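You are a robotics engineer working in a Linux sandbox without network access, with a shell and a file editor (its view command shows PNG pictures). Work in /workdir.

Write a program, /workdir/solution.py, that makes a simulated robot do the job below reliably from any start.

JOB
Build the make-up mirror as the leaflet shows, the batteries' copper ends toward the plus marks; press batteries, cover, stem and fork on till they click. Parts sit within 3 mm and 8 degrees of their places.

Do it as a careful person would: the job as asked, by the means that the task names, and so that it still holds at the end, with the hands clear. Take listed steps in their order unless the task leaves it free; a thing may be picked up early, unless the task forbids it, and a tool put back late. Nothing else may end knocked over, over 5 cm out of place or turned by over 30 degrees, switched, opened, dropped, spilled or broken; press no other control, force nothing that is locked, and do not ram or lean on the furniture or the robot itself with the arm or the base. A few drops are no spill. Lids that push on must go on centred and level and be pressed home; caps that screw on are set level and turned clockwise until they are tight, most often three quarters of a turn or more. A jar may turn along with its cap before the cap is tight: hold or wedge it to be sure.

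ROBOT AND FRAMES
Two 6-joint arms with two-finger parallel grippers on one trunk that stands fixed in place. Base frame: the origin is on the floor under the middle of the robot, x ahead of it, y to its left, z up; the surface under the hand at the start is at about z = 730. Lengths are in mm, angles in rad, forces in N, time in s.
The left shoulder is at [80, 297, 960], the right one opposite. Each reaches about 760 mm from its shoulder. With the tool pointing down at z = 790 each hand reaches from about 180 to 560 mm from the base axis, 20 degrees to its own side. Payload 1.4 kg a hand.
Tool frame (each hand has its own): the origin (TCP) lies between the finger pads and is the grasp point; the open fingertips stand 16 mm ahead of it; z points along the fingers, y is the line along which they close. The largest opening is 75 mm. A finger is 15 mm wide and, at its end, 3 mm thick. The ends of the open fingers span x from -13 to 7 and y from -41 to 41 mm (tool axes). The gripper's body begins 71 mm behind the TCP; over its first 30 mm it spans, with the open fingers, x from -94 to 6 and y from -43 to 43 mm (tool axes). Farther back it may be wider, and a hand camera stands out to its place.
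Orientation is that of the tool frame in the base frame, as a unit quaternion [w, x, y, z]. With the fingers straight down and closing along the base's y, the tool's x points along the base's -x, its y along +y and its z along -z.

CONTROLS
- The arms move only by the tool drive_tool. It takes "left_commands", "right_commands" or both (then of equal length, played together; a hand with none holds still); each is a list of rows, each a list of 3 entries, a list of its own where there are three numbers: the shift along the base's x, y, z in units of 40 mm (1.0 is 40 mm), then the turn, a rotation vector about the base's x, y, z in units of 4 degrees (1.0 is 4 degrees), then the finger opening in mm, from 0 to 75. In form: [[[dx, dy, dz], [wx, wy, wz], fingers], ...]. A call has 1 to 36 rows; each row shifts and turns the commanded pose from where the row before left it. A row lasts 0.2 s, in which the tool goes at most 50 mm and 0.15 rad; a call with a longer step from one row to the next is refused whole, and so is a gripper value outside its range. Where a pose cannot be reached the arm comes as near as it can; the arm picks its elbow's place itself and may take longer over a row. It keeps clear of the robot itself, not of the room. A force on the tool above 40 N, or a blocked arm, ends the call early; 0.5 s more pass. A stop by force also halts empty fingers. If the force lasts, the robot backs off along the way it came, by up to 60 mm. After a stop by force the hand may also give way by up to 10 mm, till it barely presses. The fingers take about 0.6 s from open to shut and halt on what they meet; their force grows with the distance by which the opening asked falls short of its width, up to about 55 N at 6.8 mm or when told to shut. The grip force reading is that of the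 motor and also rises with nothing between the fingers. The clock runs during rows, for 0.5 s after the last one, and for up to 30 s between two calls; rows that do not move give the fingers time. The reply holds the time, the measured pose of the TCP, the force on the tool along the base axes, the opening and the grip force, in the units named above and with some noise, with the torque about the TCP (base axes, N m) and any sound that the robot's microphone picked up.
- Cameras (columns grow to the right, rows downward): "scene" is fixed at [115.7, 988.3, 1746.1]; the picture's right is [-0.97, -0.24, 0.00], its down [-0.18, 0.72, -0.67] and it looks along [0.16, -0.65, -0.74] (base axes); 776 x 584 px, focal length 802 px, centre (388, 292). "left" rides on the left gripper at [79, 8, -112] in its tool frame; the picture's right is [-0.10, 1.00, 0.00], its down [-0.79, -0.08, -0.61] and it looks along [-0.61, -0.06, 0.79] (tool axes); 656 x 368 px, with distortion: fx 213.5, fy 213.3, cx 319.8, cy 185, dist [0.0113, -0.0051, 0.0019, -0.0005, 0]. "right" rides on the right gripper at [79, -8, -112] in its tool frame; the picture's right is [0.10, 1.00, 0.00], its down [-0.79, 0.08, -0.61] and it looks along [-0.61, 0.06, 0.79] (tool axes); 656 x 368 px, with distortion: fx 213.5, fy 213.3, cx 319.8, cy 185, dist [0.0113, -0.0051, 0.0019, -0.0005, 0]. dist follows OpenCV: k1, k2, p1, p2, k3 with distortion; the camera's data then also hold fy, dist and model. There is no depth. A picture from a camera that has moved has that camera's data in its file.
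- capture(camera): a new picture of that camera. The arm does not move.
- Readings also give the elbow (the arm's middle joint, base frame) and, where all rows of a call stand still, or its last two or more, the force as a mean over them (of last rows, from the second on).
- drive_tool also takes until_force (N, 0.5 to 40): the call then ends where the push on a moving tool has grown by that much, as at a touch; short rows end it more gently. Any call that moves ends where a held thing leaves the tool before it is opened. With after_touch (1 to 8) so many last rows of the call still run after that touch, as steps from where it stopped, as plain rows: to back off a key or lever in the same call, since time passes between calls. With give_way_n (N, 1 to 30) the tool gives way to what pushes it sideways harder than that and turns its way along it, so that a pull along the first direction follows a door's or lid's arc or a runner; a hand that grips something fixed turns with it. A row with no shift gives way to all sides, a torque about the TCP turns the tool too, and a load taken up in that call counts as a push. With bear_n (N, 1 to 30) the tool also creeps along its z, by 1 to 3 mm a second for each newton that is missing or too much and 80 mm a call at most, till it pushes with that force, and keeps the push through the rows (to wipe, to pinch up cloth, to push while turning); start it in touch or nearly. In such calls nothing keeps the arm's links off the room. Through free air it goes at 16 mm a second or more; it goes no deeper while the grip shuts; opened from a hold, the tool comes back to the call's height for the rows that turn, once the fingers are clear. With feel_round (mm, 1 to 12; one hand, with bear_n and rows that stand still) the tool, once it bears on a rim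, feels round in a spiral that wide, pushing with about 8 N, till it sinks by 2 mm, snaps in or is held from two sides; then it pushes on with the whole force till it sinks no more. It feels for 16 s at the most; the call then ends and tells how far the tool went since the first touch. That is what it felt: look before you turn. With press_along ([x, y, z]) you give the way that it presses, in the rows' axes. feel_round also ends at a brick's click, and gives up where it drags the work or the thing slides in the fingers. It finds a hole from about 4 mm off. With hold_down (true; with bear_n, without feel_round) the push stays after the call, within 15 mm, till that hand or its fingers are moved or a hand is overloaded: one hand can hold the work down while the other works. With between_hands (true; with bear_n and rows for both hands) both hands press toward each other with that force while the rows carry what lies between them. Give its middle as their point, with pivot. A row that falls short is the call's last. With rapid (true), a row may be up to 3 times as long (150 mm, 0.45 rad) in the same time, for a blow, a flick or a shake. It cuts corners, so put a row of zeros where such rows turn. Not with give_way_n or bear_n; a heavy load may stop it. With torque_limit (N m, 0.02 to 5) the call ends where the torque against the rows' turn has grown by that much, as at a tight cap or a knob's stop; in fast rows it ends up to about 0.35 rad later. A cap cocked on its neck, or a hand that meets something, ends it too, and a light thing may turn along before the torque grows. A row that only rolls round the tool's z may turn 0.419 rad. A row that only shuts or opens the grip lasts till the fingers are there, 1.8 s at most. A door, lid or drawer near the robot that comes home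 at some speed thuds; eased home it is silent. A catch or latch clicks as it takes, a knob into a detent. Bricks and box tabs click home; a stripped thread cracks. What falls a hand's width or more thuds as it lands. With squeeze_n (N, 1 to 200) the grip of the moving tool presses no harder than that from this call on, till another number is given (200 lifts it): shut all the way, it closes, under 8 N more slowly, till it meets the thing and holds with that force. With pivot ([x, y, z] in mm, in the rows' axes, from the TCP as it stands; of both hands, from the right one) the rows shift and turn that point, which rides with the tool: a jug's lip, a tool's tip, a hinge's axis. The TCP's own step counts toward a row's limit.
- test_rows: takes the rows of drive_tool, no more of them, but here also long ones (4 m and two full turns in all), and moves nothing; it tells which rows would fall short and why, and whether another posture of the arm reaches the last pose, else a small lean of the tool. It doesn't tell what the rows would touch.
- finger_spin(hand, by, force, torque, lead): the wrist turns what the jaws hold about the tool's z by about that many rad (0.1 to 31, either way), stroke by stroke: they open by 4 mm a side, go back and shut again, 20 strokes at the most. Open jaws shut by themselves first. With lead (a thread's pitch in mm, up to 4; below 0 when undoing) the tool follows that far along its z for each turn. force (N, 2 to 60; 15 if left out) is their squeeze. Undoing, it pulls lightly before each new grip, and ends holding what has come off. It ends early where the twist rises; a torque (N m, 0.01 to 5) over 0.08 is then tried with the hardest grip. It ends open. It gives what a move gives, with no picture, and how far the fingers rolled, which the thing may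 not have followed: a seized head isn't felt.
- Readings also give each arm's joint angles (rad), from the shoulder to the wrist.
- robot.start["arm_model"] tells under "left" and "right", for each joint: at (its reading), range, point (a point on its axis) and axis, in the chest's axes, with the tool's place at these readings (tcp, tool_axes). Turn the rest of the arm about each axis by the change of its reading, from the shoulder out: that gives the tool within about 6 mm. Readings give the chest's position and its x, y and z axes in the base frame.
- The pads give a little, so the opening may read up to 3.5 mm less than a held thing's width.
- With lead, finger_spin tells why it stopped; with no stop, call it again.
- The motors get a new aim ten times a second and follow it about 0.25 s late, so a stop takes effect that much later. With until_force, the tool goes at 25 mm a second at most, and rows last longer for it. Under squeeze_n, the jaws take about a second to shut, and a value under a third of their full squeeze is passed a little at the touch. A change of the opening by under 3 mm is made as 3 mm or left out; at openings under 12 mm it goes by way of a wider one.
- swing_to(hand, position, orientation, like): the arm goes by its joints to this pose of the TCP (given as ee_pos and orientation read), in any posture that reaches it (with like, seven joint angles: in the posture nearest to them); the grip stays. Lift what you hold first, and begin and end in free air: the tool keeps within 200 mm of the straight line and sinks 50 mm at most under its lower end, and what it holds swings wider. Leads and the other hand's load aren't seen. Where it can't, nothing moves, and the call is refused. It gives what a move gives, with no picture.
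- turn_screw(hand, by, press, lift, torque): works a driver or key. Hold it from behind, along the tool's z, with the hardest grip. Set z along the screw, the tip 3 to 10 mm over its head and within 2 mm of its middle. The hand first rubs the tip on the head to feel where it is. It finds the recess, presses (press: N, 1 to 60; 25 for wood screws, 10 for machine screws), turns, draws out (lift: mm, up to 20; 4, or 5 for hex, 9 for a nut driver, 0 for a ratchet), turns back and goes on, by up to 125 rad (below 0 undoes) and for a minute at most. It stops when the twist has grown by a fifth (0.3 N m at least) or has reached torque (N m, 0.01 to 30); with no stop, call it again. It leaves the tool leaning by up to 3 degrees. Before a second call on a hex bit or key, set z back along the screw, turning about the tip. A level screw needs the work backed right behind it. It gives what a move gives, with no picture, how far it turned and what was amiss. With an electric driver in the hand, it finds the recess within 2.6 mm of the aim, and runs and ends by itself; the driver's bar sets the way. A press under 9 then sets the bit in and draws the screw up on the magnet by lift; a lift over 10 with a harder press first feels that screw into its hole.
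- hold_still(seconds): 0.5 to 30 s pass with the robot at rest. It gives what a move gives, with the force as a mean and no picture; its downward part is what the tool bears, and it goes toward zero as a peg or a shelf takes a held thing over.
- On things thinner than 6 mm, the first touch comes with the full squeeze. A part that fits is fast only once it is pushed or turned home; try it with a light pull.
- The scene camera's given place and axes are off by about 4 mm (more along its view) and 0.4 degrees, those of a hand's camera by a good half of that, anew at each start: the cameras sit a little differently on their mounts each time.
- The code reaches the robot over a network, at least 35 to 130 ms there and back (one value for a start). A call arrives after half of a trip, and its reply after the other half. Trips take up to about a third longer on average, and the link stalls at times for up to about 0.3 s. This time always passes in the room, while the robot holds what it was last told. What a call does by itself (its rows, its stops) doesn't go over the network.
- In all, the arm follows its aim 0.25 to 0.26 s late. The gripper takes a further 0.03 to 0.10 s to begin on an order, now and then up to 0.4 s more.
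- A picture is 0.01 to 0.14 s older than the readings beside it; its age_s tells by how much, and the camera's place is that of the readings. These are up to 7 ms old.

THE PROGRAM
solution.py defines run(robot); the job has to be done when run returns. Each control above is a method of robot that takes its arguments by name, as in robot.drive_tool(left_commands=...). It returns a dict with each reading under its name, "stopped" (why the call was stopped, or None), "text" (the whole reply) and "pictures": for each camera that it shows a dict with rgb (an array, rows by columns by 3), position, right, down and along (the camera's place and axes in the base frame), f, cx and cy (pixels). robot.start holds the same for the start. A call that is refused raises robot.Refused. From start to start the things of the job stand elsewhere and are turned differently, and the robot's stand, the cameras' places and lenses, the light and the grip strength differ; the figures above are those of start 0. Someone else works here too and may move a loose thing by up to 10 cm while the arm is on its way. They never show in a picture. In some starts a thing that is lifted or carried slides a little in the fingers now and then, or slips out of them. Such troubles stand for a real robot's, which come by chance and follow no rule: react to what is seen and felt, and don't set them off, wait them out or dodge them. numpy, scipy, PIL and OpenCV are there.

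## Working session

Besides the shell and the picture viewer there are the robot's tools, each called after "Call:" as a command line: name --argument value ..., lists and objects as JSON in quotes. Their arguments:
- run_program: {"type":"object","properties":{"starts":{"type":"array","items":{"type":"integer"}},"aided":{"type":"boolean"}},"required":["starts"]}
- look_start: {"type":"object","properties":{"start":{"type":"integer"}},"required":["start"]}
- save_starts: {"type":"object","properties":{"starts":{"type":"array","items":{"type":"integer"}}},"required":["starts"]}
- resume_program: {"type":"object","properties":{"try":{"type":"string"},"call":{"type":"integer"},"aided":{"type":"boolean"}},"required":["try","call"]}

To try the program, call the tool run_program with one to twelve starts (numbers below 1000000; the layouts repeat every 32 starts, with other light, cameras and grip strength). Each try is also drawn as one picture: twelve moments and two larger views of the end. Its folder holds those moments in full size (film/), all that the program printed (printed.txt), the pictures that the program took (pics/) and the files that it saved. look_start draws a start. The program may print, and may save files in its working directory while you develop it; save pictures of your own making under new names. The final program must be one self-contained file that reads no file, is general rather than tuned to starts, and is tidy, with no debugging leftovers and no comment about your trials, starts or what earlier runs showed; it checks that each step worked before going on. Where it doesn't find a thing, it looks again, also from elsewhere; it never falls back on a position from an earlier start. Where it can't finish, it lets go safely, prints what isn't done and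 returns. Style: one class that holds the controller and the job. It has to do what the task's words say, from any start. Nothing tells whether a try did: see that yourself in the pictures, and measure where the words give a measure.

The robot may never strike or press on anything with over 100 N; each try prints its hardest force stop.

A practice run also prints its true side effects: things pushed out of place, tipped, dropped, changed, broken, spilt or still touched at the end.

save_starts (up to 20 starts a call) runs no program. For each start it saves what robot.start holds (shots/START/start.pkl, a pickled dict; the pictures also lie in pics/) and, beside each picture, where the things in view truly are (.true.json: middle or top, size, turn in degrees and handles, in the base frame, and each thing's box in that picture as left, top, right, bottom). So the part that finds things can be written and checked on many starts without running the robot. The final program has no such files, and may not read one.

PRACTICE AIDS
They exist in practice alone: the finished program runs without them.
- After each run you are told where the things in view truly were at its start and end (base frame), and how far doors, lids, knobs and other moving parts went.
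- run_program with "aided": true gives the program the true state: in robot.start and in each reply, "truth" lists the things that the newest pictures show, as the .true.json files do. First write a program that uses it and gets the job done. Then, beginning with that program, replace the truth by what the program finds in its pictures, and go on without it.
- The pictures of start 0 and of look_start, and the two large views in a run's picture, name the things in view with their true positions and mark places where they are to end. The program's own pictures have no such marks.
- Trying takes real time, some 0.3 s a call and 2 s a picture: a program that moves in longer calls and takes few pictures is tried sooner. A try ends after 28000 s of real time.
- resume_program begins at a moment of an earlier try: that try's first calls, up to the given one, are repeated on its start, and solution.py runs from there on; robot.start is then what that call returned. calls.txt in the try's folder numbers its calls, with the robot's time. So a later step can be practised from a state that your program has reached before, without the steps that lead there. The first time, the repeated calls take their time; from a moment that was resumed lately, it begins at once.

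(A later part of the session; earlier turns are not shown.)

```bash
cd /workdir; cat vis.py ba.py models.py ld.py mont.py tab.py; python3 tab.py | head -150
```

```text
import numpy as np, cv2
from types import SimpleNamespace as NS
from kin import rv,logr,pose,inv,q2R
D=np.radians
def unit(v): return v/np.maximum(np.linalg.norm(v,axis=-1,keepdims=True),1e-9)
def move(T,P): return P@T[:3,:3].T+T[:3,3]
def shift(x=0,y=0,z=0): return pose(np.eye(3),[x,y,z])
def turn(axis,a): return pose(rv(np.eye(3)[axis]*a),[0,0,0])
def twist(d): return pose(rv(d[3:6]),d[:3])

def loft(lo,hi,step=2.5,tag=0,edges='lhs'):
    """convex solid between two rings of corners (counter-clockwise seen from hi)"""
    lo,hi=np.asarray(lo,float),np.asarray(hi,float)
    nlo,nhi=np.roll(lo,-1,0),np.roll(hi,-1,0)
    side=unit(np.cross(nhi-lo,hi-nlo))
    area=lambda r: unit(np.cross(r-r.mean(0),np.roll(r,-1,0)-r.mean(0)).sum(0))
    bot,top=-area(lo),area(hi)
    N=np.vstack([side,bot,top]); V=np.vstack([lo,hi])
    planes=np.c_[N,(V@N.T).max(0)]
    n=len(lo); rows=[]
    for i in range(n):
        for kind,a,b,n1,n2 in (('l',lo[i],nlo[i],side[i],bot),('h',hi[i],nhi[i],side[i],top),('s',lo[i],hi[i],side[i-1],side[i])):
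            L=np.linalg.norm(b-a)
            if kind not in edges or L<0.3: continue
            k=max(1,int(round(L/step)))
            for u in (np.arange(k)+.5)/k: rows.append(np.r_[a+(b-a)*u,(b-a)/L,n1,n2,tag,L/k])
    return NS(planes=[planes],edges=np.array(rows).reshape(-1,14),corners=[V])
def ring(r,z,n=32):
    a=(np.arange(n)+.5)*2*np.pi/n
    return np.c_[r*np.cos(a),r*np.sin(a),np.full(n,z)]
def rect(x0,x1,y0,y1,z): return np.array([[x0,y0,z],[x1,y0,z],[x1,y1,z],[x0,y1,z]],float)
def rrect(a,b,r,z,n=8):
    t=np.linspace(0,np.pi/2,n+1)
    return np.vstack([np.c_[sx*(a-r)+r*np.cos(t+k*np.pi/2),sy*(b-r)+r*np.sin(t+k*np.pi/2),np.full(n+1,z)] for k,(sx,sy) in enumerate([(1,1),(-1,1),(-1,-1),(1,-1)])])
def box(x0,x1,y0,y1,z0,z1,**k):
    x0,x1=sorted((x0,x1));y0,y1=sorted((y0,y1))
    return loft(rect(x0,x1,y0,y1,z0),rect(x0,x1,y0,y1,z1),**k)
def cone(r0,z0,r1,z1,n=32,**k): return loft(ring(r0,z0,n),ring(r1,z1,n),**k)
def drawn(pts,normal=(0,0,1),step=2.5,tag=0,closed=True):
    """an outline painted on a face"""
    pts=np.asarray(pts,float);rows=[]
    for a,b in zip(pts if closed else pts[:-1],np.roll(pts,-1,0)):
        L=np.linalg.norm(b-a);k=max(1,int(round(L/step)));t=(b-a)/L
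        for u in (np.arange(k)+.5)/k: rows.append(np.r_[a+(b-a)*u,t,normal,normal,-1-tag,L/k])
    return NS(planes=[],edges=np.array(rows),corners=[])
def placed(T,m):
    R=T[:3,:3];e=m.edges.copy()
    e[:,:3]=move(T,e[:,:3])
    for i in (3,6,9): e[:,i:i+3]=e[:,i:i+3]@R.T
    return NS(planes=[np.c_[p[:,:3]@R.T,p[:,3]+p[:,:3]@R.T@T[:3,3]] for p in m.planes],edges=e,corners=[move(T,c) for c in m.corners])
def join(*ms):
    return NS(planes=sum((m.planes for m in ms),[]),edges=np.vstack([m.edges for m in ms]),corners=sum((m.corners for m in ms),[]))
def hidden(m,X,eye,grow=-0.25):
    if not m.planes or not len(X): return np.zeros(len(X),bool)
    Pl=np.vstack(m.planes); at=np.cumsum([0]+[len(p) for p in m.planes[:-1]])
    a=X@Pl[:,:3].T-Pl[:,3]-grow; b=(eye-X)@Pl[:,:3].T
    s=-a/np.where(np.abs(b)<1e-9,1e-9,b)
    enter=np.maximum.reduceat(np.where(b<=-1e-9,s,0),at,1); leave=np.minimum.reduceat(np.where(b>-1e-9,s,1),at,1)
    return (np.maximum(enter,0)<np.minimum(leave,1)).any(1)
def project(p,X):
    z=np.maximum(X[...,2],1e-3);x=X[...,0]/z;y=X[...,1]/z
    if p.get('dist') is not None:
        k1,k2,p1,p2,k3=p['dist'];r=np.minimum(x*x+y*y,4.0);g=1+r*(k1+r*(k2+r*k3))
        x,y=x*g+2*p1*x*y+p2*(r+2*x*x),y*g+p1*(r+2*y*y)+2*p2*x*y
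    return np.stack([p['f']*x+p['cx']-OFF,p.get('fy',p['f'])*y+p['cy']-OFF],-1)
OFF=0.0
def campose(p): 
    U,_,V=np.linalg.svd(np.array([p['right'],p['down'],p['along']]).T); return pose(U@V,p['position'])
def seen(m,M,p,occ=(),only_outline=False):
    """edge samples of m visible when M is its pose in the camera; occ: [(model, pose in camera, grow)]"""
    e=m.edges;eye=inv(M)[:3,3];v=unit(eye-e[:,:3])
    a,b=(v*e[:,6:9]).sum(1),(v*e[:,9:12]).sum(1)
    sharp=((e[:,6:9]*e[:,9:12]).sum(1)<0.85)|(e[:,12]<0)
    outline=a*b<0
    ok=outline if only_outline else outline|(sharp&(a>0)&(b>0))
    X=move(M,e[:,:3]);u=project(p,X);h,w=p['rgb'].shape[:2]
    ok=ok&(X[:,2]>20)&(u[:,0]>3)&(u[:,0]<w-4)&(u[:,1]>3)&(u[:,1]<h-4)
    i=np.flatnonzero(ok); i=i[~hidden(m,e[i,:3],eye)]
    for o,O,g in occ:
        Oi=inv(O); i=i[~hidden(o,move(Oi,X[i]),Oi[:3,3],g)]
    return i,outline[i]
def sample(img,U):
    return cv2.remap(img,U[...,0].astype(np.float32),U[...,1].astype(np.float32),cv2.INTER_LINEAR,borderMode=cv2.BORDER_REPLICATE)
def overlay(p,items,k=3,crop=None,occ=()):
    im=cv2.resize(np.ascontiguousarray(p['rgb'][:,:,::-1]),None,fx=k,fy=k,interpolation=cv2.INTER_CUBIC)
    allu=[]
    for m,M,col in items:
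        i,_=seen(m,M,p,occ);u=(project(p,move(M,m.edges[i,:3]))+.5)*k-.5
        allu.append(u)
        for x,y in u: cv2.circle(im,(int(x*16),int(y*16)),12,col,-1,cv2.LINE_AA,4)
    if crop:
        c=np.vstack(allu[:1]);c=(c.min(0)+c.max(0))/2 if len(c) else np.array(im.shape[1::-1])/2
        if len(crop)==4: c=np.array(crop[2:])*k
        im=cv2.getRectSubPix(im,tuple(crop[:2]),(float(round(c[0])),float(round(c[1]))))
    return np.ascontiguousarray(im[::-1,::-1]) if p.get('dist') is not None else im
def matches(p,img,m,M,i,R):
    """for each edge sample the offsets and strengths of the colour steps along its normal"""
    e=m.edges[i];X=move(M,e[:,:3]);u=project(p,X)
    t=project(p,X+0.2*e[:,3:6]@M[:3,:3].T)-u;L=np.linalg.norm(t,axis=1)*5*e[:,13];t=unit(t);n=np.c_[t[:,1],-t[:,0]]
    h=0.5 if R<=6 else 1.0
    s=np.arange(-R-1,R+1.01,h)
    U=u[:,None]+s[None,:,None]*n[:,None]
    prof=sum(sample(img,U+k*t[:,None]) for k in(-1,0,1))/3
    k=int(1/h);g=np.linalg.norm(prof[:,2*k:]-prof[:,:-2*k],axis=2);s=s[k:-k]
    return X,u,n,s,g,L
def pick(s,g,sig,floor=0.03):
    a,b,c=g[:,:-2],g[:,1:-1],g[:,2:]
    peak=(b>=a)&(b>c)&(b>floor)
    off=s[1:-1]+(s[1]-s[0])*0.5*(a-c)/np.minimum(a-2*b+c,-1e-6)
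    sc=np.where(peak,np.minimum(b,0.5)*np.exp(-0.5*(np.where(peak,off,0)/sig)**2),0)
    j=sc.argmax(1);r=np.arange(len(j))
    return np.where(peak[r,j],off[r,j],0),np.where(peak[r,j],b[r,j],0)
def jac(p,X,n):
    """change of the offset along n per small motion [shift, turn] of points in the camera frame"""
    J=np.stack([((project(p,X+0.1*a)-project(p,X))*n).sum(1)*10 for a in np.eye(3)],1)
    return J
def feat(p):
    if 'img' not in p: p['img']=cv2.GaussianBlur(p['rgb'].astype(np.float32)/255,(0,0),0.6)
    return p['img']
def fit(p,m,M,radii=(12,8,5,3,3,2,2),occ=(),prior=(30,0.1),ret=False):
    img=feat(p);M0=M.copy()
    for R in radii:
        i,_=seen(m,M,p,occ)
        X,u,n,s,g,L=matches(p,img,m,M,i,R)
        off,st=pick(s,g,R*0.7)
        G=jac(p,X,n)@M[:3,:3];J=np.c_[G,np.cross(m.edges[i,:3],G)]
        w0=np.minimum(st/0.25,1)*np.minimum(L/3,1);d=np.zeros(6)
        W=np.diag(np.r_[[1/prior[0]**2]*3,[1/prior[1]**2]*3])
        for c in (R/2,R/4,R/6,R/6):
            r=off-J@d;w=w0/(1+(r/max(c,.4))**2)
            d=np.linalg.solve(J.T@(J*w[:,None])+W,J.T@(w*off))
        M=M@twist(d)
    r=off-J@d
    return (M,np.mean((np.abs(r)<0.8)&(st>0)),np.median(np.abs(r))) if ret else M
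def rectify(p,M,x0,x1,y0,y1,z,k):
    xs,ys=np.meshgrid(np.arange(x0,x1,1/k),np.arange(y1,y0,-1/k))
    U=project(p,move(M,np.stack([xs,ys,np.full_like(xs,z)],-1)))
    return cv2.remap(np.ascontiguousarray(p['rgb'][:,:,::-1]),U[...,0].astype(np.float32),U[...,1].astype(np.float32),cv2.INTER_CUBIC)
from vis import *
from ld import *
def bundle(build,par,free,views,radii=(3,3,2,2,1.5,1.5,1.5,1.5),shared=None,verbose=True):
    """views: list of [pic, M, occ]; shared: world pose, then M is inverse camera pose"""
    par=dict(par);nf=len(free)
    for R in radii:
        m=build(par);dP=[]
        for f in free:
            for h in (1e-3,-1e-3):
                m2=build({**par,f:par[f]+h})
                if len(m2.edges)==len(m.edges): break
            dP.append((m2.edges[:,:3]-m.edges[:,:3])/h)
        blocks=[];nv=1 if shared is not None else len(views)
        for k,(p,M,occ) in enumerate(views):
            if shared is not None: M=M@shared;k=0
            i,_=seen(m,M,p,occ)
            if len(i)<5: continue
            X,u,n,s,g,L=matches(p,feat(p),m,M,i,R);off,st=pick(s,g,R*.7)
            G=jac(p,X,n)@M[:3,:3];J=np.zeros((len(i),nf+6*nv))
            for j in range(nf): J[:,j]=(G*dP[j][i]).sum(1)
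            J[:,nf+6*k:nf+6*k+6]=np.c_[G,np.cross(m.edges[i,:3],G)]
            blocks.append((J,off,np.minimum(st/.25,1)*np.minimum(L/3,1)))
        J,off,w0=[np.concatenate(x) for x in zip(*blocks)]
        d=np.zeros(J.shape[1]);W=np.diag(np.r_[[.5]*nf,[1e-2,1e-2,1e-2,50,50,50]*nv])
        for c in (R/2,R/4,R/6,R/6):
            w=w0/(1+((off-J@d)/max(c,.35))**2);H=J.T@(J*w[:,None])+W;d=np.linalg.solve(H,J.T@(w*off))
        for j,f in enumerate(free): par[f]+=d[j]
        if shared is not None: shared=shared@twist(d[nf:])
        else:
            for k,v in enumerate(views): v[1]=v[1]@twist(d[nf+6*k:nf+6*k+6])
    sd=np.sqrt(np.diag(np.linalg.inv(H)))*0.5
    if verbose: print({f:f'{par[f]:.2f}({sd[j]:.2f})' for j,f in enumerate(free)},'med',np.median(np.abs(off-J@d)[w0>0]).round(3))
    return (par,shared) if shared is not None else par
def plus(x,y,z,a,b):
    return drawn([[x+u,y+v,z] for u,v in [(a,-b),(a,b),(b,b),(b,a),(-b,a),(-b,b),(-a,b),(-a,-b),(-b,-b),(-b,-a),(b,-a),(b,-b)]],step=1.5)
BP=dict(L=105,W=55,r=22,h=22,bx=330,by0=-170,by1=130,px=-42,mx=-86,py=37.5,pa=5,pb=1.1,c=-64,w0=26.5,w1=30,wy=24,wh=37,cx=16,cw=3,by=13,ci=7.6,co=10.6,ch=33,fl=25,peg=6,pegt=4.8,ph=35.8,pt=37,rx=62,ri=25,ro=28,rh=28)
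def base(P):
    P=NS(**P);h=P.h
    ms=[loft(rrect(P.L,P.W,P.r,0),rrect(P.L,P.W,P.r,h)),box(-P.bx,P.bx,P.by0,P.by1,-10,0,step=6,edges='h')]
    for s in(-1,1):
        ms+=[plus(P.px,s*P.py,h,P.pa,P.pb),drawn(rect(P.mx-P.pa,P.mx+P.pa,s*P.py-P.pb,s*P.py+P.pb,h),step=1.5)]
        ms+=[box(P.c+s*P.w0,P.c+s*P.w1,-P.wy,P.wy,h,P.wh)]
        for t in(-1,1):
            x=P.c+s*P.cx;y=t*P.by
            ms+=[box(x-P.cw,x+P.cw,y-P.ci,y+P.ci,h,P.fl,edges='h')]+[box(x-P.cw,x+P.cw,y+u*P.ci,y+u*P.co,h,P.ch,edges='hs') for u in(-1,1)]
    ms+=[box(-P.peg,P.peg,-P.peg,P.peg,h,P.ph),loft(rect(-P.peg,P.peg,-P.peg,P.peg,P.ph),rect(-P.pegt,P.pegt,-P.pegt,P.pegt,P.pt),edges='h')]
    X=shift(P.rx)
    ms+=[placed(X,drawn(ring(P.ri,P.rh))),placed(X,drawn(ring(P.ro,P.rh)))]
    return join(*ms)
from ba import *
BP.update(h=22,w0=26,w1=30,wh=36,cx=17,ci=7.4,co=10.4,ch=33.5,fl=26,pegt=4.5,ph=35.5,pt=37,rx=64,ri=24.5,ro=27.5,rh=28,py=37,bx=328,by0=-168,by1=128)
def Bof(d):
    import json
    tr={t['name']:t for t in d['start'].get('truth') or []}
    b=tr.get('mirror base',dict(centre=[399,-47],yaw=-89));return shift(*b['centre'][:2],740)@turn(2,D(b['yaw']))
def locate(p,B,m=None):
    m=m or base(BP)
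    mo=join(loft(rrect(105,55,22,0),rrect(105,55,22,22)),box(-328,328,-168,128,-10,0,step=6,edges='h'))
    M=fit(p,mo,inv(campose(p))@B,(30,30,20,20,12,12,8,5))
    M,a,r=fit(p,m,M,(4,3,3,2,2),ret=True)
    p['C']=B@inv(M);p['fit']=a
    return a
SP=dict(r0=15,z1=20,z2=28,r1=10,z3=76,z4=81,r2=14,z5=84,peg=6,z6=97.5,pegt=4.5,z7=99)
def stem(P):
    P=NS(**P);a=P.peg;b=P.pegt
    return join(cone(P.r0,0,P.r0,P.z1),cone(P.r0,P.z1,P.r1,P.z2,edges='hs'),cone(P.r1,P.z2,P.r1,P.z3,edges='s'),cone(P.r1,P.z3,P.r2,P.z4,edges='ls'),cone(P.r2,P.z4,P.r2,P.z5),
      box(-a,a,-a,a,P.z5,P.z6,step=1.5),loft(rect(-a,a,-a,a,P.z6),rect(-b,b,-b,b,P.z7),edges='h',step=1.5),drawn(rect(-6.5,6.5,-6.5,6.5,0),(0,0,-1)))
FP=dict(r=13,z1=20,z2=28,xo=72,xi=62,w=9,wa=9,zs=84,s=4.5,zt=100,hole=6.5)
def fork(P):
    P=NS(**P);ms=[cone(P.r,0,P.r,P.z1),box(-P.xo,P.xo,-P.w,P.w,P.z1,P.z2),drawn(rect(-P.hole,P.hole,-P.hole,P.hole,0),(0,0,-1),step=1.5)]
    for s in(-1,1):
        ms+=[box(s*P.xi,s*P.xo,-P.wa,P.wa,P.z2,P.zs,edges='s')]+[box(s*P.xi,s*P.xo,t*P.s,t*P.wa,P.zs,P.zt,edges='hs') for t in(-1,1)]
        ms+=[drawn([[s*x,-P.s,P.zs],[s*x,P.s,P.zs]],(s*n,0,0),closed=False) for x,n in((P.xi,-1),(P.xo,1))]
    return join(*ms)
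DP=dict(r0=24,r1=28.5,h=24,ri=25.5,rf=21.5,f=3)
def dish(P):
    P=NS(**P)
    return join(cone(P.r0,0,P.r1,P.h),drawn(ring(P.ri,P.h)))
MP=dict(R=56,t=7,ri=46,xb=61,b=6,pin=4,xp=71,px=67,pw=5,py=9,s=4.5,zs=-4,zt=3,z0=-59)
def mirror(P,rack=True):
    P=NS(**P);X=turn(0,-np.pi/2)
    ms=[placed(X,cone(P.R,-P.t,P.R,P.t,n=64))]+[placed(X,drawn(ring(P.ri,s*P.t,64),(0,0,s))) for s in(-1,1)]
    for s in(-1,1):
        ms+=[box(s*55,s*P.xb,-P.b,P.b,-P.b,P.b),box(s*P.xb,s*P.xp,-P.pin,P.pin,-P.pin,P.pin)]
        if rack: ms+=[box(s*(P.px-P.pw),s*(P.px+P.pw),-P.py,P.py,P.z0,P.zs,edges='ls')]+[box(s*(P.px-P.pw),s*(P.px+P.pw),t*P.s,t*P.py,P.zs,P.zt,edges='hs') for t in(-1,1)]
    return join(*ms)
AP=dict(r=7,x0=-25,x1=24,xc=10,rp=2.5)
def battery(P):
    P=NS(**P);X=turn(1,np.pi/2)
    return placed(X,join(cone(P.r,P.x0,P.r,P.xc,n=24),cone(P.r,P.xc,P.r,P.x1,n=24,edges='hs')))
def lying(c,az,zc,tilt=0): return shift(*c)@turn(2,D(az))@turn(1,np.pi/2+D(tilt))@turn(2,np.pi/2)@shift(z=-zc)
import pickle,cv2,numpy as np
from mont import mont
def load(r):
    import glob
    return pickle.load(open(glob.glob(f'/workdir/runs/{r}*/data.pkl')[0],'rb'))
def bgr(p): return np.ascontiguousarray(p['rgb'][:,:,::-1])
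import cv2,numpy as np,sys
def mont(files,cols,scale=1.0,labels=None):
    ims=[cv2.imread(f) if isinstance(f,str) else f for f in files]
    ims=[cv2.resize(i,None,fx=scale,fy=scale,interpolation=cv2.INTER_AREA if scale<1 else cv2.INTER_CUBIC) for i in ims]
    h=max(i.shape[0] for i in ims);w=max(i.shape[1] for i in ims)
    rows=(len(ims)+cols-1)//cols
    out=np.zeros((rows*h,cols*w,3),np.uint8)
    for k,i in enumerate(ims):
        r,c=divmod(k,cols); out[r*h:r*h+i.shape[0],c*w:c*w+i.shape[1]]=i
        if labels: cv2.putText(out,str(labels[k]),(c*w+4,r*h+16),0,0.5,(0,0,255),2)
    return out
import json,pickle,numpy as np
for s in range(32):
    T={}
    for c in ('scene','left','right'):
        for t in json.load(open(f'shots/{s}/pics/000_{c}.true.json'))['things']:
            T[(t['name'],tuple(t['centre']))]=t
    d=pickle.load(open(f'shots/{s}/start.pkl','rb'))
    print('---',s,d['left_ee_pos'],d['right_ee_pos'],d['pictures']['scene']['position'],d['chest position'])
    for k in sorted(T):
        t=T[k]; print('   ',t['name'].ljust(16),t['centre'],t['size'],t['yaw'],t['tilt'],t['foot_top_z'],{a:b for a,b in t.items() if a not in('name','centre','size','yaw','tilt','foot_top_z','box')} or '')
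--- 0 [295.5, 263.3, 959.8] [269.0, 1.1, 961.5] [ 115.7  988.3 1746.1] [-0.0, -0.0, 959.8]
    battery          [230.0, 201.0, 737.0] [50.0, 14.0, 14.0] -80.0 9 [729.0, 745.0] 
    battery          [381.0, 280.0, 747.0] [50.0, 14.0, 14.0] 146.0 9 [739.0, 755.0] 
    battery cover    [557.0, 287.0, 749.0] [67.0, 55.0, 24.0] 114.0 11 [730.0, 768.0] 
    blue work board  [402.0, 111.0, 766.0] [660.0, 300.0, 72.0] -86.0 0 [730.0, 802.0] 
    earring dish     [373.0, -172.0, 752.0] [57.0, 57.0, 24.0] 54.0 0 [740.0, 764.0] 
    mirror base      [422.0, 112.0, 758.0] [210.0, 110.0, 37.0] -86.0 0 [740.0, 777.0] 
    mirror fork      [483.0, 424.0, 749.0] [144.0, 26.0, 100.0] 74.0 96 [726.0, 773.0] 
    mirror stem      [275.0, -112.0, 750.0] [30.0, 30.0, 99.0] 122.0 99 [725.0, 774.0] 
    round mirror     [502.0, -108.0, 799.0] [142.0, 14.0, 112.0] -86.0 0 [743.0, 855.0] 
--- 1 [325.4, 220.1, 960.0] [287.4, -422.6, 957.1] [-106.   597.7 1902.8] [-0.0, 0.0, 960.1]
    battery          [436.0, 136.0, 747.0] [50.0, 14.0, 14.0] 44.0 9 [739.0, 755.0] 
    battery          [436.0, 231.0, 747.0] [50.0, 14.0, 14.0] 6.0 9 [739.0, 755.0] 
    battery cover    [274.0, 255.0, 752.0] [67.0, 55.0, 24.0] 9.0 0 [740.0, 764.0] 
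    blue work board  [430.0, -24.0, 766.0] [660.0, 300.0, 72.0] -84.0 0 [730.0, 802.0] 
    earring dish     [423.0, -381.0, 746.0] [57.0, 57.0, 24.0] -29.0 10 [727.0, 765.0] 
    mirror base      [450.0, -22.0, 758.0] [210.0, 110.0, 37.0] -84.0 0 [740.0, 777.0] 
    mirror fork      [506.0, 305.0, 749.0] [144.0, 26.0, 100.0] 82.0 96 [726.0, 773.0] 
    mirror stem      [376.0, -216.0, 754.0] [30.0, 30.0, 99.0] 0.0 92 [735.0, 773.0] 
    round mirror     [540.0, -238.0, 799.0] [142.0, 14.0, 112.0] -84.0 0 [743.0, 855.0] 
--- 2 [352.0, 362.1, 960.5] [312.9, -359.3, 956.6] [  94.7  -23.3 1781.4] [-0.0, 0.1, 959.9]
    battery          [209.0, 253.0, 747.0] [50.0, 14.0, 14.0] 17.0 9 [739.0, 755.0] 
    battery          [468.0, 133.0, 747.0] [50.0, 14.0, 14.0] 41.0 9 [739.0, 755.0] 
    battery cover    [260.0, 339.0, 752.0] [67.0, 55.0, 24.0] -176.0 0 [740.0, 764.0] 
    blue work board  [355.0, 70.0, 766.0] [660.0, 300.0, 72.0] -89.0 0 [730.0, 802.0] 
    earring dish     [262.0, -217.0, 752.0] [57.0, 57.0, 24.0] 79.0 0 [740.0, 764.0] 
    mirror base      [375.0, 70.0, 758.0] [210.0, 110.0, 37.0] -89.0 0 [740.0, 777.0] 
    mirror fork      [487.0, 315.0, 749.0] [144.0, 26.0, 100.0] -15.0 96 [726.0, 773.0] 
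    mirror stem      [385.0, -149.0, 754.0] [30.0, 30.0, 99.0] 70.0 92 [735.0, 773.0] 
    round mirror     [445.0, -153.0, 799.0] [142.0, 14.0, 112.0] -89.0 0 [743.0, 855.0] 
--- 3 [314.3, 241.6, 960.0] [313.8, -107.0, 960.4] [   76.4 -1252.6  1986.5] [0.1, -0.1, 960.1]
    battery          [302.0, 363.0, 747.0] [50.0, 14.0, 14.0] -108.0 9 [739.0, 755.0] 
    battery          [502.0, 151.0, 747.0] [50.0, 14.0, 14.0] 95.0 9 [739.0, 755.0] 
    battery cover    [260.0, 94.0, 752.0] [67.0, 55.0, 24.0] -179.0 0 [740.0, 764.0] 
    blue work board  [392.0, 48.0, 766.0] [660.0, 300.0, 72.0] -84.0 0 [730.0, 802.0] 
    earring dish     [280.0, -259.0, 752.0] [57.0, 57.0, 24.0] -34.0 0 [740.0, 764.0] 
    mirror base      [412.0, 51.0, 758.0] [210.0, 110.0, 37.0] -84.0 0 [740.0, 777.0] 
    mirror fork      [479.0, 261.0, 751.0] [144.0, 26.0, 100.0] 139.0 94 [732.0, 769.0] 
    mirror stem      [247.0, -143.0, 749.0] [30.0, 30.0, 99.0] -137.0 100 [722.0, 775.0] 
    round mirror     [502.0, -166.0, 799.0] [142.0, 14.0, 112.0] -84.0 0 [743.0, 855.0] 
--- 4 [256.9, 302.3, 1014.0] [311.8, -367.0, 957.3] [-102.7  978.9 2196.8] [0.0, -0.1, 960.2]
    battery          [323.0, 345.0, 747.0] [50.0, 14.0, 14.0] -179.0 9 [739.0, 755.0] 
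    battery          [336.0, 183.0, 747.0] [50.0, 14.0, 14.0] -20.0 9 [739.0, 755.0] 
    battery cover    [466.0, 365.0, 752.0] [67.0, 55.0, 24.0] -179.0 0 [740.0, 764.0] 
    blue work board  [465.0, 106.0, 766.0] [660.0, 300.0, 72.0] -87.0 0 [730.0, 802.0] 
    earring dish     [427.0, -185.0, 752.0] [57.0, 57.0, 24.0] -70.0 0 [740.0, 764.0] 
    mirror base      [485.0, 107.0, 758.0] [210.0, 110.0, 37.0] -87.0 0 [740.0, 777.0] 
    mirror fork      [591.0, 392.0, 751.0] [144.0, 26.0, 100.0] -58.0 81 [723.0, 778.0] 
    mirror stem      [514.0, -111.0, 754.0] [30.0, 30.0, 99.0] -19.0 92 [735.0, 773.0] 
    round mirror     [560.0, -115.0, 799.0] [142.0, 14.0, 112.0] -87.0 0 [743.0, 855.0] 
--- 5 [261.5, 466.2, 958.4] [310.9, -114.5, 960.5] [ 335.7 -648.4 1574.7] [0.0, -0.1, 960.0]
    battery          [511.0, 131.0, 747.0] [50.0, 14.0, 14.0] -168.0 9 [739.0, 755.0] 
    battery          [587.0, 32.0, 747.0] [50.0, 14.0, 14.0] -66.0 9 [739.0, 755.0] 
    battery cover    [347.0, 9.0, 752.0] [67.0, 55.0, 24.0] 113.0 0 [740.0, 764.0] 
    blue work board  [469.0, -30.0, 766.0] [660.0, 300.0, 72.0] -87.0 0 [730.0, 802.0] 
    earring dish     [390.0, -326.0, 752.0] [57.0, 57.0, 24.0] 154.0 0 [740.0, 764.0] 
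    mirror base      [489.0, -29.0, 758.0] [210.0, 110.0, 37.0] -87.0 0 [740.0, 777.0] 
    mirror fork      [543.0, 244.0, 750.0] [144.0, 26.0, 100.0] 99.0 95 [729.0, 771.0] 
    mirror stem      [353.0, -177.0, 754.0] [30.0, 30.0, 99.0] 8.0 92 [735.0, 774.0] 
    round mirror     [564.0, -251.0, 799.0] [142.0, 14.0, 112.0] -87.0 0 [743.0, 855.0] 
--- 6 [271.9, 447.7, 958.3] [294.5, -154.8, 989.0] [ 459.2  626.1 1604.9] [-0.0, -0.1, 960.0]
    battery          [548.0, 116.0, 747.0] [50.0, 14.0, 14.0] -52.0 9 [739.0, 755.0] 
    battery          [665.0, -24.0, 744.0] [50.0, 14.0, 14.0] -180.0 21 [729.0, 760.0] 
    battery cover    [372.0, 151.0, 751.0] [67.0, 55.0, 24.0] 32.0 13 [730.0, 773.0] 
    blue work board  [503.0, -74.0, 766.0] [660.0, 300.0, 72.0] -96.0 0 [730.0, 802.0] 
    earring dish     [408.0, -415.0, 747.0] [57.0, 57.0, 24.0] 115.0 14 [726.0, 768.0] 
    mirror base      [523.0, -76.0, 758.0] [210.0, 110.0, 37.0] -96.0 0 [740.0, 777.0] 
    mirror fork      [538.0, 182.0, 751.0] [144.0, 26.0, 100.0] 55.0 93 [736.0, 767.0] 
    mirror stem      [372.0, -105.0, 754.0] [30.0, 30.0, 99.0] 35.0 92 [735.0, 773.0] 
    round mirror     [565.0, -306.0, 799.0] [142.0, 14.0, 112.0] -96.0 0 [743.0, 855.0] 
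--- 7 [342.2, 195.6, 960.2] [271.4, -452.6, 958.4] [-118.2  985.6 2099.4] [0.1, -0.1, 960.1]
    battery          [529.0, 173.0, 747.0] [50.0, 14.0, 14.0] 61.0 9 [739.0, 755.0] 
    battery          [561.0, 27.0, 747.0] [50.0, 14.0, 14.0] 67.0 9 [739.0, 755.0] 
    battery cover    [265.0, 192.0, 749.0] [67.0, 55.0, 24.0] -4.0 11 [730.0, 768.0] 
    blue work board  [457.0, -42.0, 766.0] [660.0, 300.0, 72.0] -84.0 0 [730.0, 802.0] 
    earring dish     [471.0, -295.0, 752.0] [57.0, 57.0, 24.0] 22.0 0 [740.0, 764.0] 
    mirror base      [477.0, -40.0, 758.0] [210.0, 110.0, 37.0] -84.0 0 [740.0, 777.0] 
    mirror fork      [323.0, 68.0, 749.0] [144.0, 26.0, 100.0] -5.0 96 [726.0, 773.0] 
    mirror stem      [431.0, -235.0, 754.0] [30.0, 30.0, 99.0] -5.0 92 [735.0, 773.0] 
    round mirror     [567.0, -257.0, 799.0] [142.0, 14.0, 112.0] -84.0 0 [743.0, 855.0] 
--- 8 [316.7, 237.9, 1008.2] [296.7, -400.4, 958.8] [ -82.5 -998.2 2177.6] [-0.1, -0.1, 959.9]
    battery          [262.0, 144.0, 737.0] [50.0, 14.0, 14.0] -88.0 9 [729.0, 745.0] 
    battery          [555.0, 184.0, 747.0] [50.0, 14.0, 14.0] -17.0 9 [739.0, 755.0] 
    battery cover    [321.0, 200.0, 752.0] [67.0, 55.0, 24.0] -84.0 0 [740.0, 764.0] 
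    blue work board  [426.0, 99.0, 766.0] [660.0, 300.0, 72.0] -84.0 0 [730.0, 802.0] 
    earring dish     [295.0, -201.0, 749.0] [57.0, 57.0, 24.0] -69.0 19 [726.0, 772.0] 
    mirror base      [446.0, 101.0, 758.0] [210.0, 110.0, 37.0] -84.0 0 [740.0, 777.0] 
    mirror fork      [388.0, 284.0, 751.0] [144.0, 26.0, 100.0] -65.0 93 [736.0, 767.0] 
    mirror stem      [689.0, -31.0, 744.0] [30.0, 30.0, 99.0] 34.0 92 [722.0, 766.0] 
    round mirror     [533.0, -116.0, 799.0] [142.0, 14.0, 112.0] -84.0 0 [743.0, 855.0] 
--- 9 [301.6, 146.0, 985.2] [349.9, -179.1, 960.6] [ 212.7 -101.2 1831.6] [-0.1, 0.0, 960.0]
    battery          [195.0, 125.0, 737.0] [50.0, 14.0, 14.0] 127.0 63 [727.0, 746.0] 
    battery          [377.0, 155.0, 747.0] [50.0, 14.0, 14.0] 179.0 9 [739.0, 755.0] 
    battery cover    [270.0, -14.0, 752.0] [67.0, 55.0, 24.0] -73.0 0 [740.0, 764.0] 
    blue work board  [401.0, -73.0, 766.0] [660.0, 300.0, 72.0] -89.0 0 [730.0, 802.0] 
    earring dish     [346.0, -416.0, 748.0] [57.0, 57.0, 24.0] -28.0 17 [725.0, 771.0] 
    mirror base      [421.0, -73.0, 758.0] [210.0, 110.0, 37.0] -89.0 0 [740.0, 777.0] 
    mirror fork      [287.0, 244.0, 746.0] [144.0, 26.0, 100.0] -24.0 90 [726.0, 766.0] 
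    mirror stem      [517.0, -126.0, 754.0] [30.0, 30.0, 99.0] 137.0 92 [735.0, 773.0] 
    round mirror     [491.0, -297.0, 799.0] [142.0, 14.0, 112.0] -89.0 0 [743.0, 855.0] 
--- 10 [261.8, 463.1, 1019.5] [264.0, -463.0, 958.5] [-535.  1439.8 2293.2] [0.1, -0.0, 959.9]
    battery          [393.0, 231.0, 747.0] [50.0, 14.0, 14.0] 166.0 9 [739.0, 755.0] 
    battery          [628.0, 133.0, 737.0] [50.0, 14.0, 14.0] 93.0 9 [729.0, 745.0] 
    battery cover    [295.0, 51.0, 750.0] [67.0, 55.0, 24.0] 166.0 13 [730.0, 770.0] 
    earring dish     [365.0, -375.0, 747.0] [57.0, 57.0, 24.0] 81.0 14 [728.0, 766.0] 
    mirror fork      [508.0, 121.0, 751.0] [144.0, 26.0, 100.0] -35.0 93 [736.0, 767.0] 
    mirror stem      [400.0, -272.0, 754.0] [30.0, 30.0, 99.0] -38.0 92 [735.0, 773.0] 
    round mirror     [509.0, -264.0, 799.0] [142.0, 14.0, 112.0] -95.0 0 [743.0, 855.0] 
--- 11 [349.1, 184.5, 960.6] [265.1, -65.4, 988.6] [ 140.1 -791.7 1387.8] [-0.1, -0.1, 959.9]
    battery          [478.0, 205.0, 747.0] [50.0, 14.0, 14.0] -91.0 9 [739.0, 755.0] 
    battery          [559.0, 57.0, 737.0] [50.0, 14.0, 14.0] 50.0 171 [729.0, 745.0] 
    battery cover    [218.0, 78.0, 752.0] [67.0, 55.0, 24.0] 80.0 0 [740.0, 764.0] 
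    blue work board  [370.0, -32.0, 766.0] [660.0, 300.0, 72.0] -87.0 0 [730.0, 802.0] 
    earring dish     [232.0, -310.0, 751.0] [57.0, 57.0, 24.0] -121.0 26 [723.0, 779.0] 
    make-up mirror leaflet [693.0, 18.0, 863.0] [420.0, 193.0, 265.0] -76.0 0 [730.0, 995.0] 
    mirror base      [390.0, -31.0, 758.0] [210.0, 110.0, 37.0] -87.0 0 [740.0, 777.0] 
    mirror fork      [303.0, 283.0, 751.0] [144.0, 26.0, 100.0] 14.0 81 [728.0, 774.0] 
    mirror stem      [226.0, -228.0, 749.0] [30.0, 30.0, 99.0] 150.0 100 [722.0, 775.0] 
    round mirror     [467.0, -252.0, 799.0] [142.0, 14.0, 112.0] -87.0 0 [743.0, 855.0] 
--- 12 [257.0, 472.2, 960.3] [269.7, -454.3, 1013.9] [ 402.2  759.1 1547. ] [-0.1, 0.0, 960.1]
    battery          [357.0, -3.0, 742.0] [50.0, 14.0, 14.0] -148.0 14 [730.0, 755.0] 
    battery          [383.0, 107.0, 747.0] [50.0, 14.0, 14.0] -164.0 9 [739.0, 755.0] 
    battery cover    [451.0, 273.0, 752.0] [67.0, 55.0, 24.0] -108.0 0 [740.0, 764.0] 
    earring dish     [401.0, -348.0, 752.0] [57.0, 57.0, 24.0] -70.0 0 [740.0, 764.0] 
    mirror fork      [575.0, 210.0, 751.0] [144.0, 26.0, 100.0] -67.0 93 [736.0, 767.0] 
    mirror stem      [556.0, -233.0, 754.0] [30.0, 30.0, 99.0] 102.0 92 [735.0, 773.0] 
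    round mirror     [621.0, -259.0, 799.0] [142.0, 14.0, 112.0] -87.0 0 [743.0, 855.0] 
--- 13 [281.7, 182.5, 1011.8] [292.0, -415.6, 957.6] [-368.4  786.8 2211.8] [0.1, 0.1, 960.1]
    battery          [552.0, 188.0, 747.0] [50.0, 14.0, 14.0] -106.0 9 [739.0, 755.0] 
    battery          [608.0, 319.0, 737.0] [50.0, 14.0, 14.0] -55.0 9 [729.0, 745.0] 
    battery cover    [575.0, 111.0, 752.0] [67.0, 55.0, 24.0] 173.0 0 [740.0, 764.0] 
    blue work board  [437.0, 77.0, 766.0] [660.0, 300.0, 72.0] -88.0 0 [730.0, 802.0] 
    earring dish     [352.0, -280.0, 746.0] [57.0, 57.0, 24.0] 63.0 10 [727.0, 765.0] 
    mirror base      [457.0, 78.0, 758.0] [210.0, 110.0, 37.0] -88.0 0 [740.0, 777.0] 
    mirror fork      [381.0, 398.0, 750.0] [144.0, 26.0, 100.0] -29.0 82 [724.0, 776.0] 
    mirror stem      [469.0, -101.0, 754.0] [30.0, 30.0, 99.0] -93.0 92 [735.0, 774.0] 
    round mirror     [531.0, -144.0, 799.0] [142.0, 14.0, 112.0] -88.0 0 [743.0, 855.0] 
--- 14 [307.4, 249.6, 960.0] [295.0, -404.2, 956.0] [  60.6 1048.  1537.9] [0.1, 0.0, 960.0]
    battery          [249.0, 159.0, 737.0] [50.0, 14.0, 14.0] 75.0 9 [729.0, 745.0] 
    battery          [429.0, 247.0, 747.0] [50.0, 14.0, 14.0] 127.0 9 [739.0, 755.0] 
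    battery cover    [298.0, 319.0, 752.0] [67.0, 55.0, 24.0] 64.0 0 [740.0, 764.0] 
    blue work board  [397.0, 4.0, 766.0] [660.0, 300.0, 72.0] -95.0 0 [730.0, 802.0] 
    earring dish     [372.0, -245.0, 752.0] [57.0, 57.0, 24.0] 75.0 0 [740.0, 764.0] 
    mirror base      [417.0, 2.0, 758.0] [210.0, 110.0, 37.0] -95.0 0 [740.0, 777.0] 
    mirror fork      [597.0, 242.0, 747.0] [144.0, 26.0, 100.0] 96.0 100 [726.0, 769.0] 
    mirror stem      [552.0, -42.0, 749.0] [30.0, 30.0, 99.0] 84.0 100 [722.0, 775.0] 
    round mirror     [461.0, -228.0, 799.0] [142.0, 14.0, 112.0] -95.0 0 [743.0, 855.0] 
--- 15 [312.3, 242.6, 983.7] [291.6, -422.8, 989.9] [ -614.6 -2141.1  2327.9] [-0.1, 0.1, 960.0]
    battery          [321.0, 135.0, 747.0] [50.0, 14.0, 14.0] -65.0 9 [739.0, 755.0] 
    battery          [449.0, 253.0, 747.0] [50.0, 14.0, 14.0] 157.0 9 [739.0, 755.0] Traceback (most recent call last):
  File "/workdir/tab.py", line 10, in <module>
    t=T[k]; print('   ',t['name'].ljust(16),t['centre'],t['size'],t['yaw'],t['tilt'],t['foot_top_z'],{a:b for a,b in t.items() if a not in('name','centre','size','yaw','tilt','foot_top_z','box')} or '')
            ~~~~~^^^^^^^^^^^^^^^^^^^^^^^^^^^^^^^^^^^^^^^^^^^^^^^^^^^^^^^^^^^^^^^^^^^^^^^^^^^^^^^^^^^^^^^^^^^^^^^^^^^^^^^^^^^^^^^^^^^^^^^^^^^^^^^^^^^^^^^^^^^^^^^^^^^^^^^^^^^^^^^^^^^^^^^^^^^^^^^^^^^^^^^^^
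BrokenPipeError: [Errno 32] Broken pipe
```

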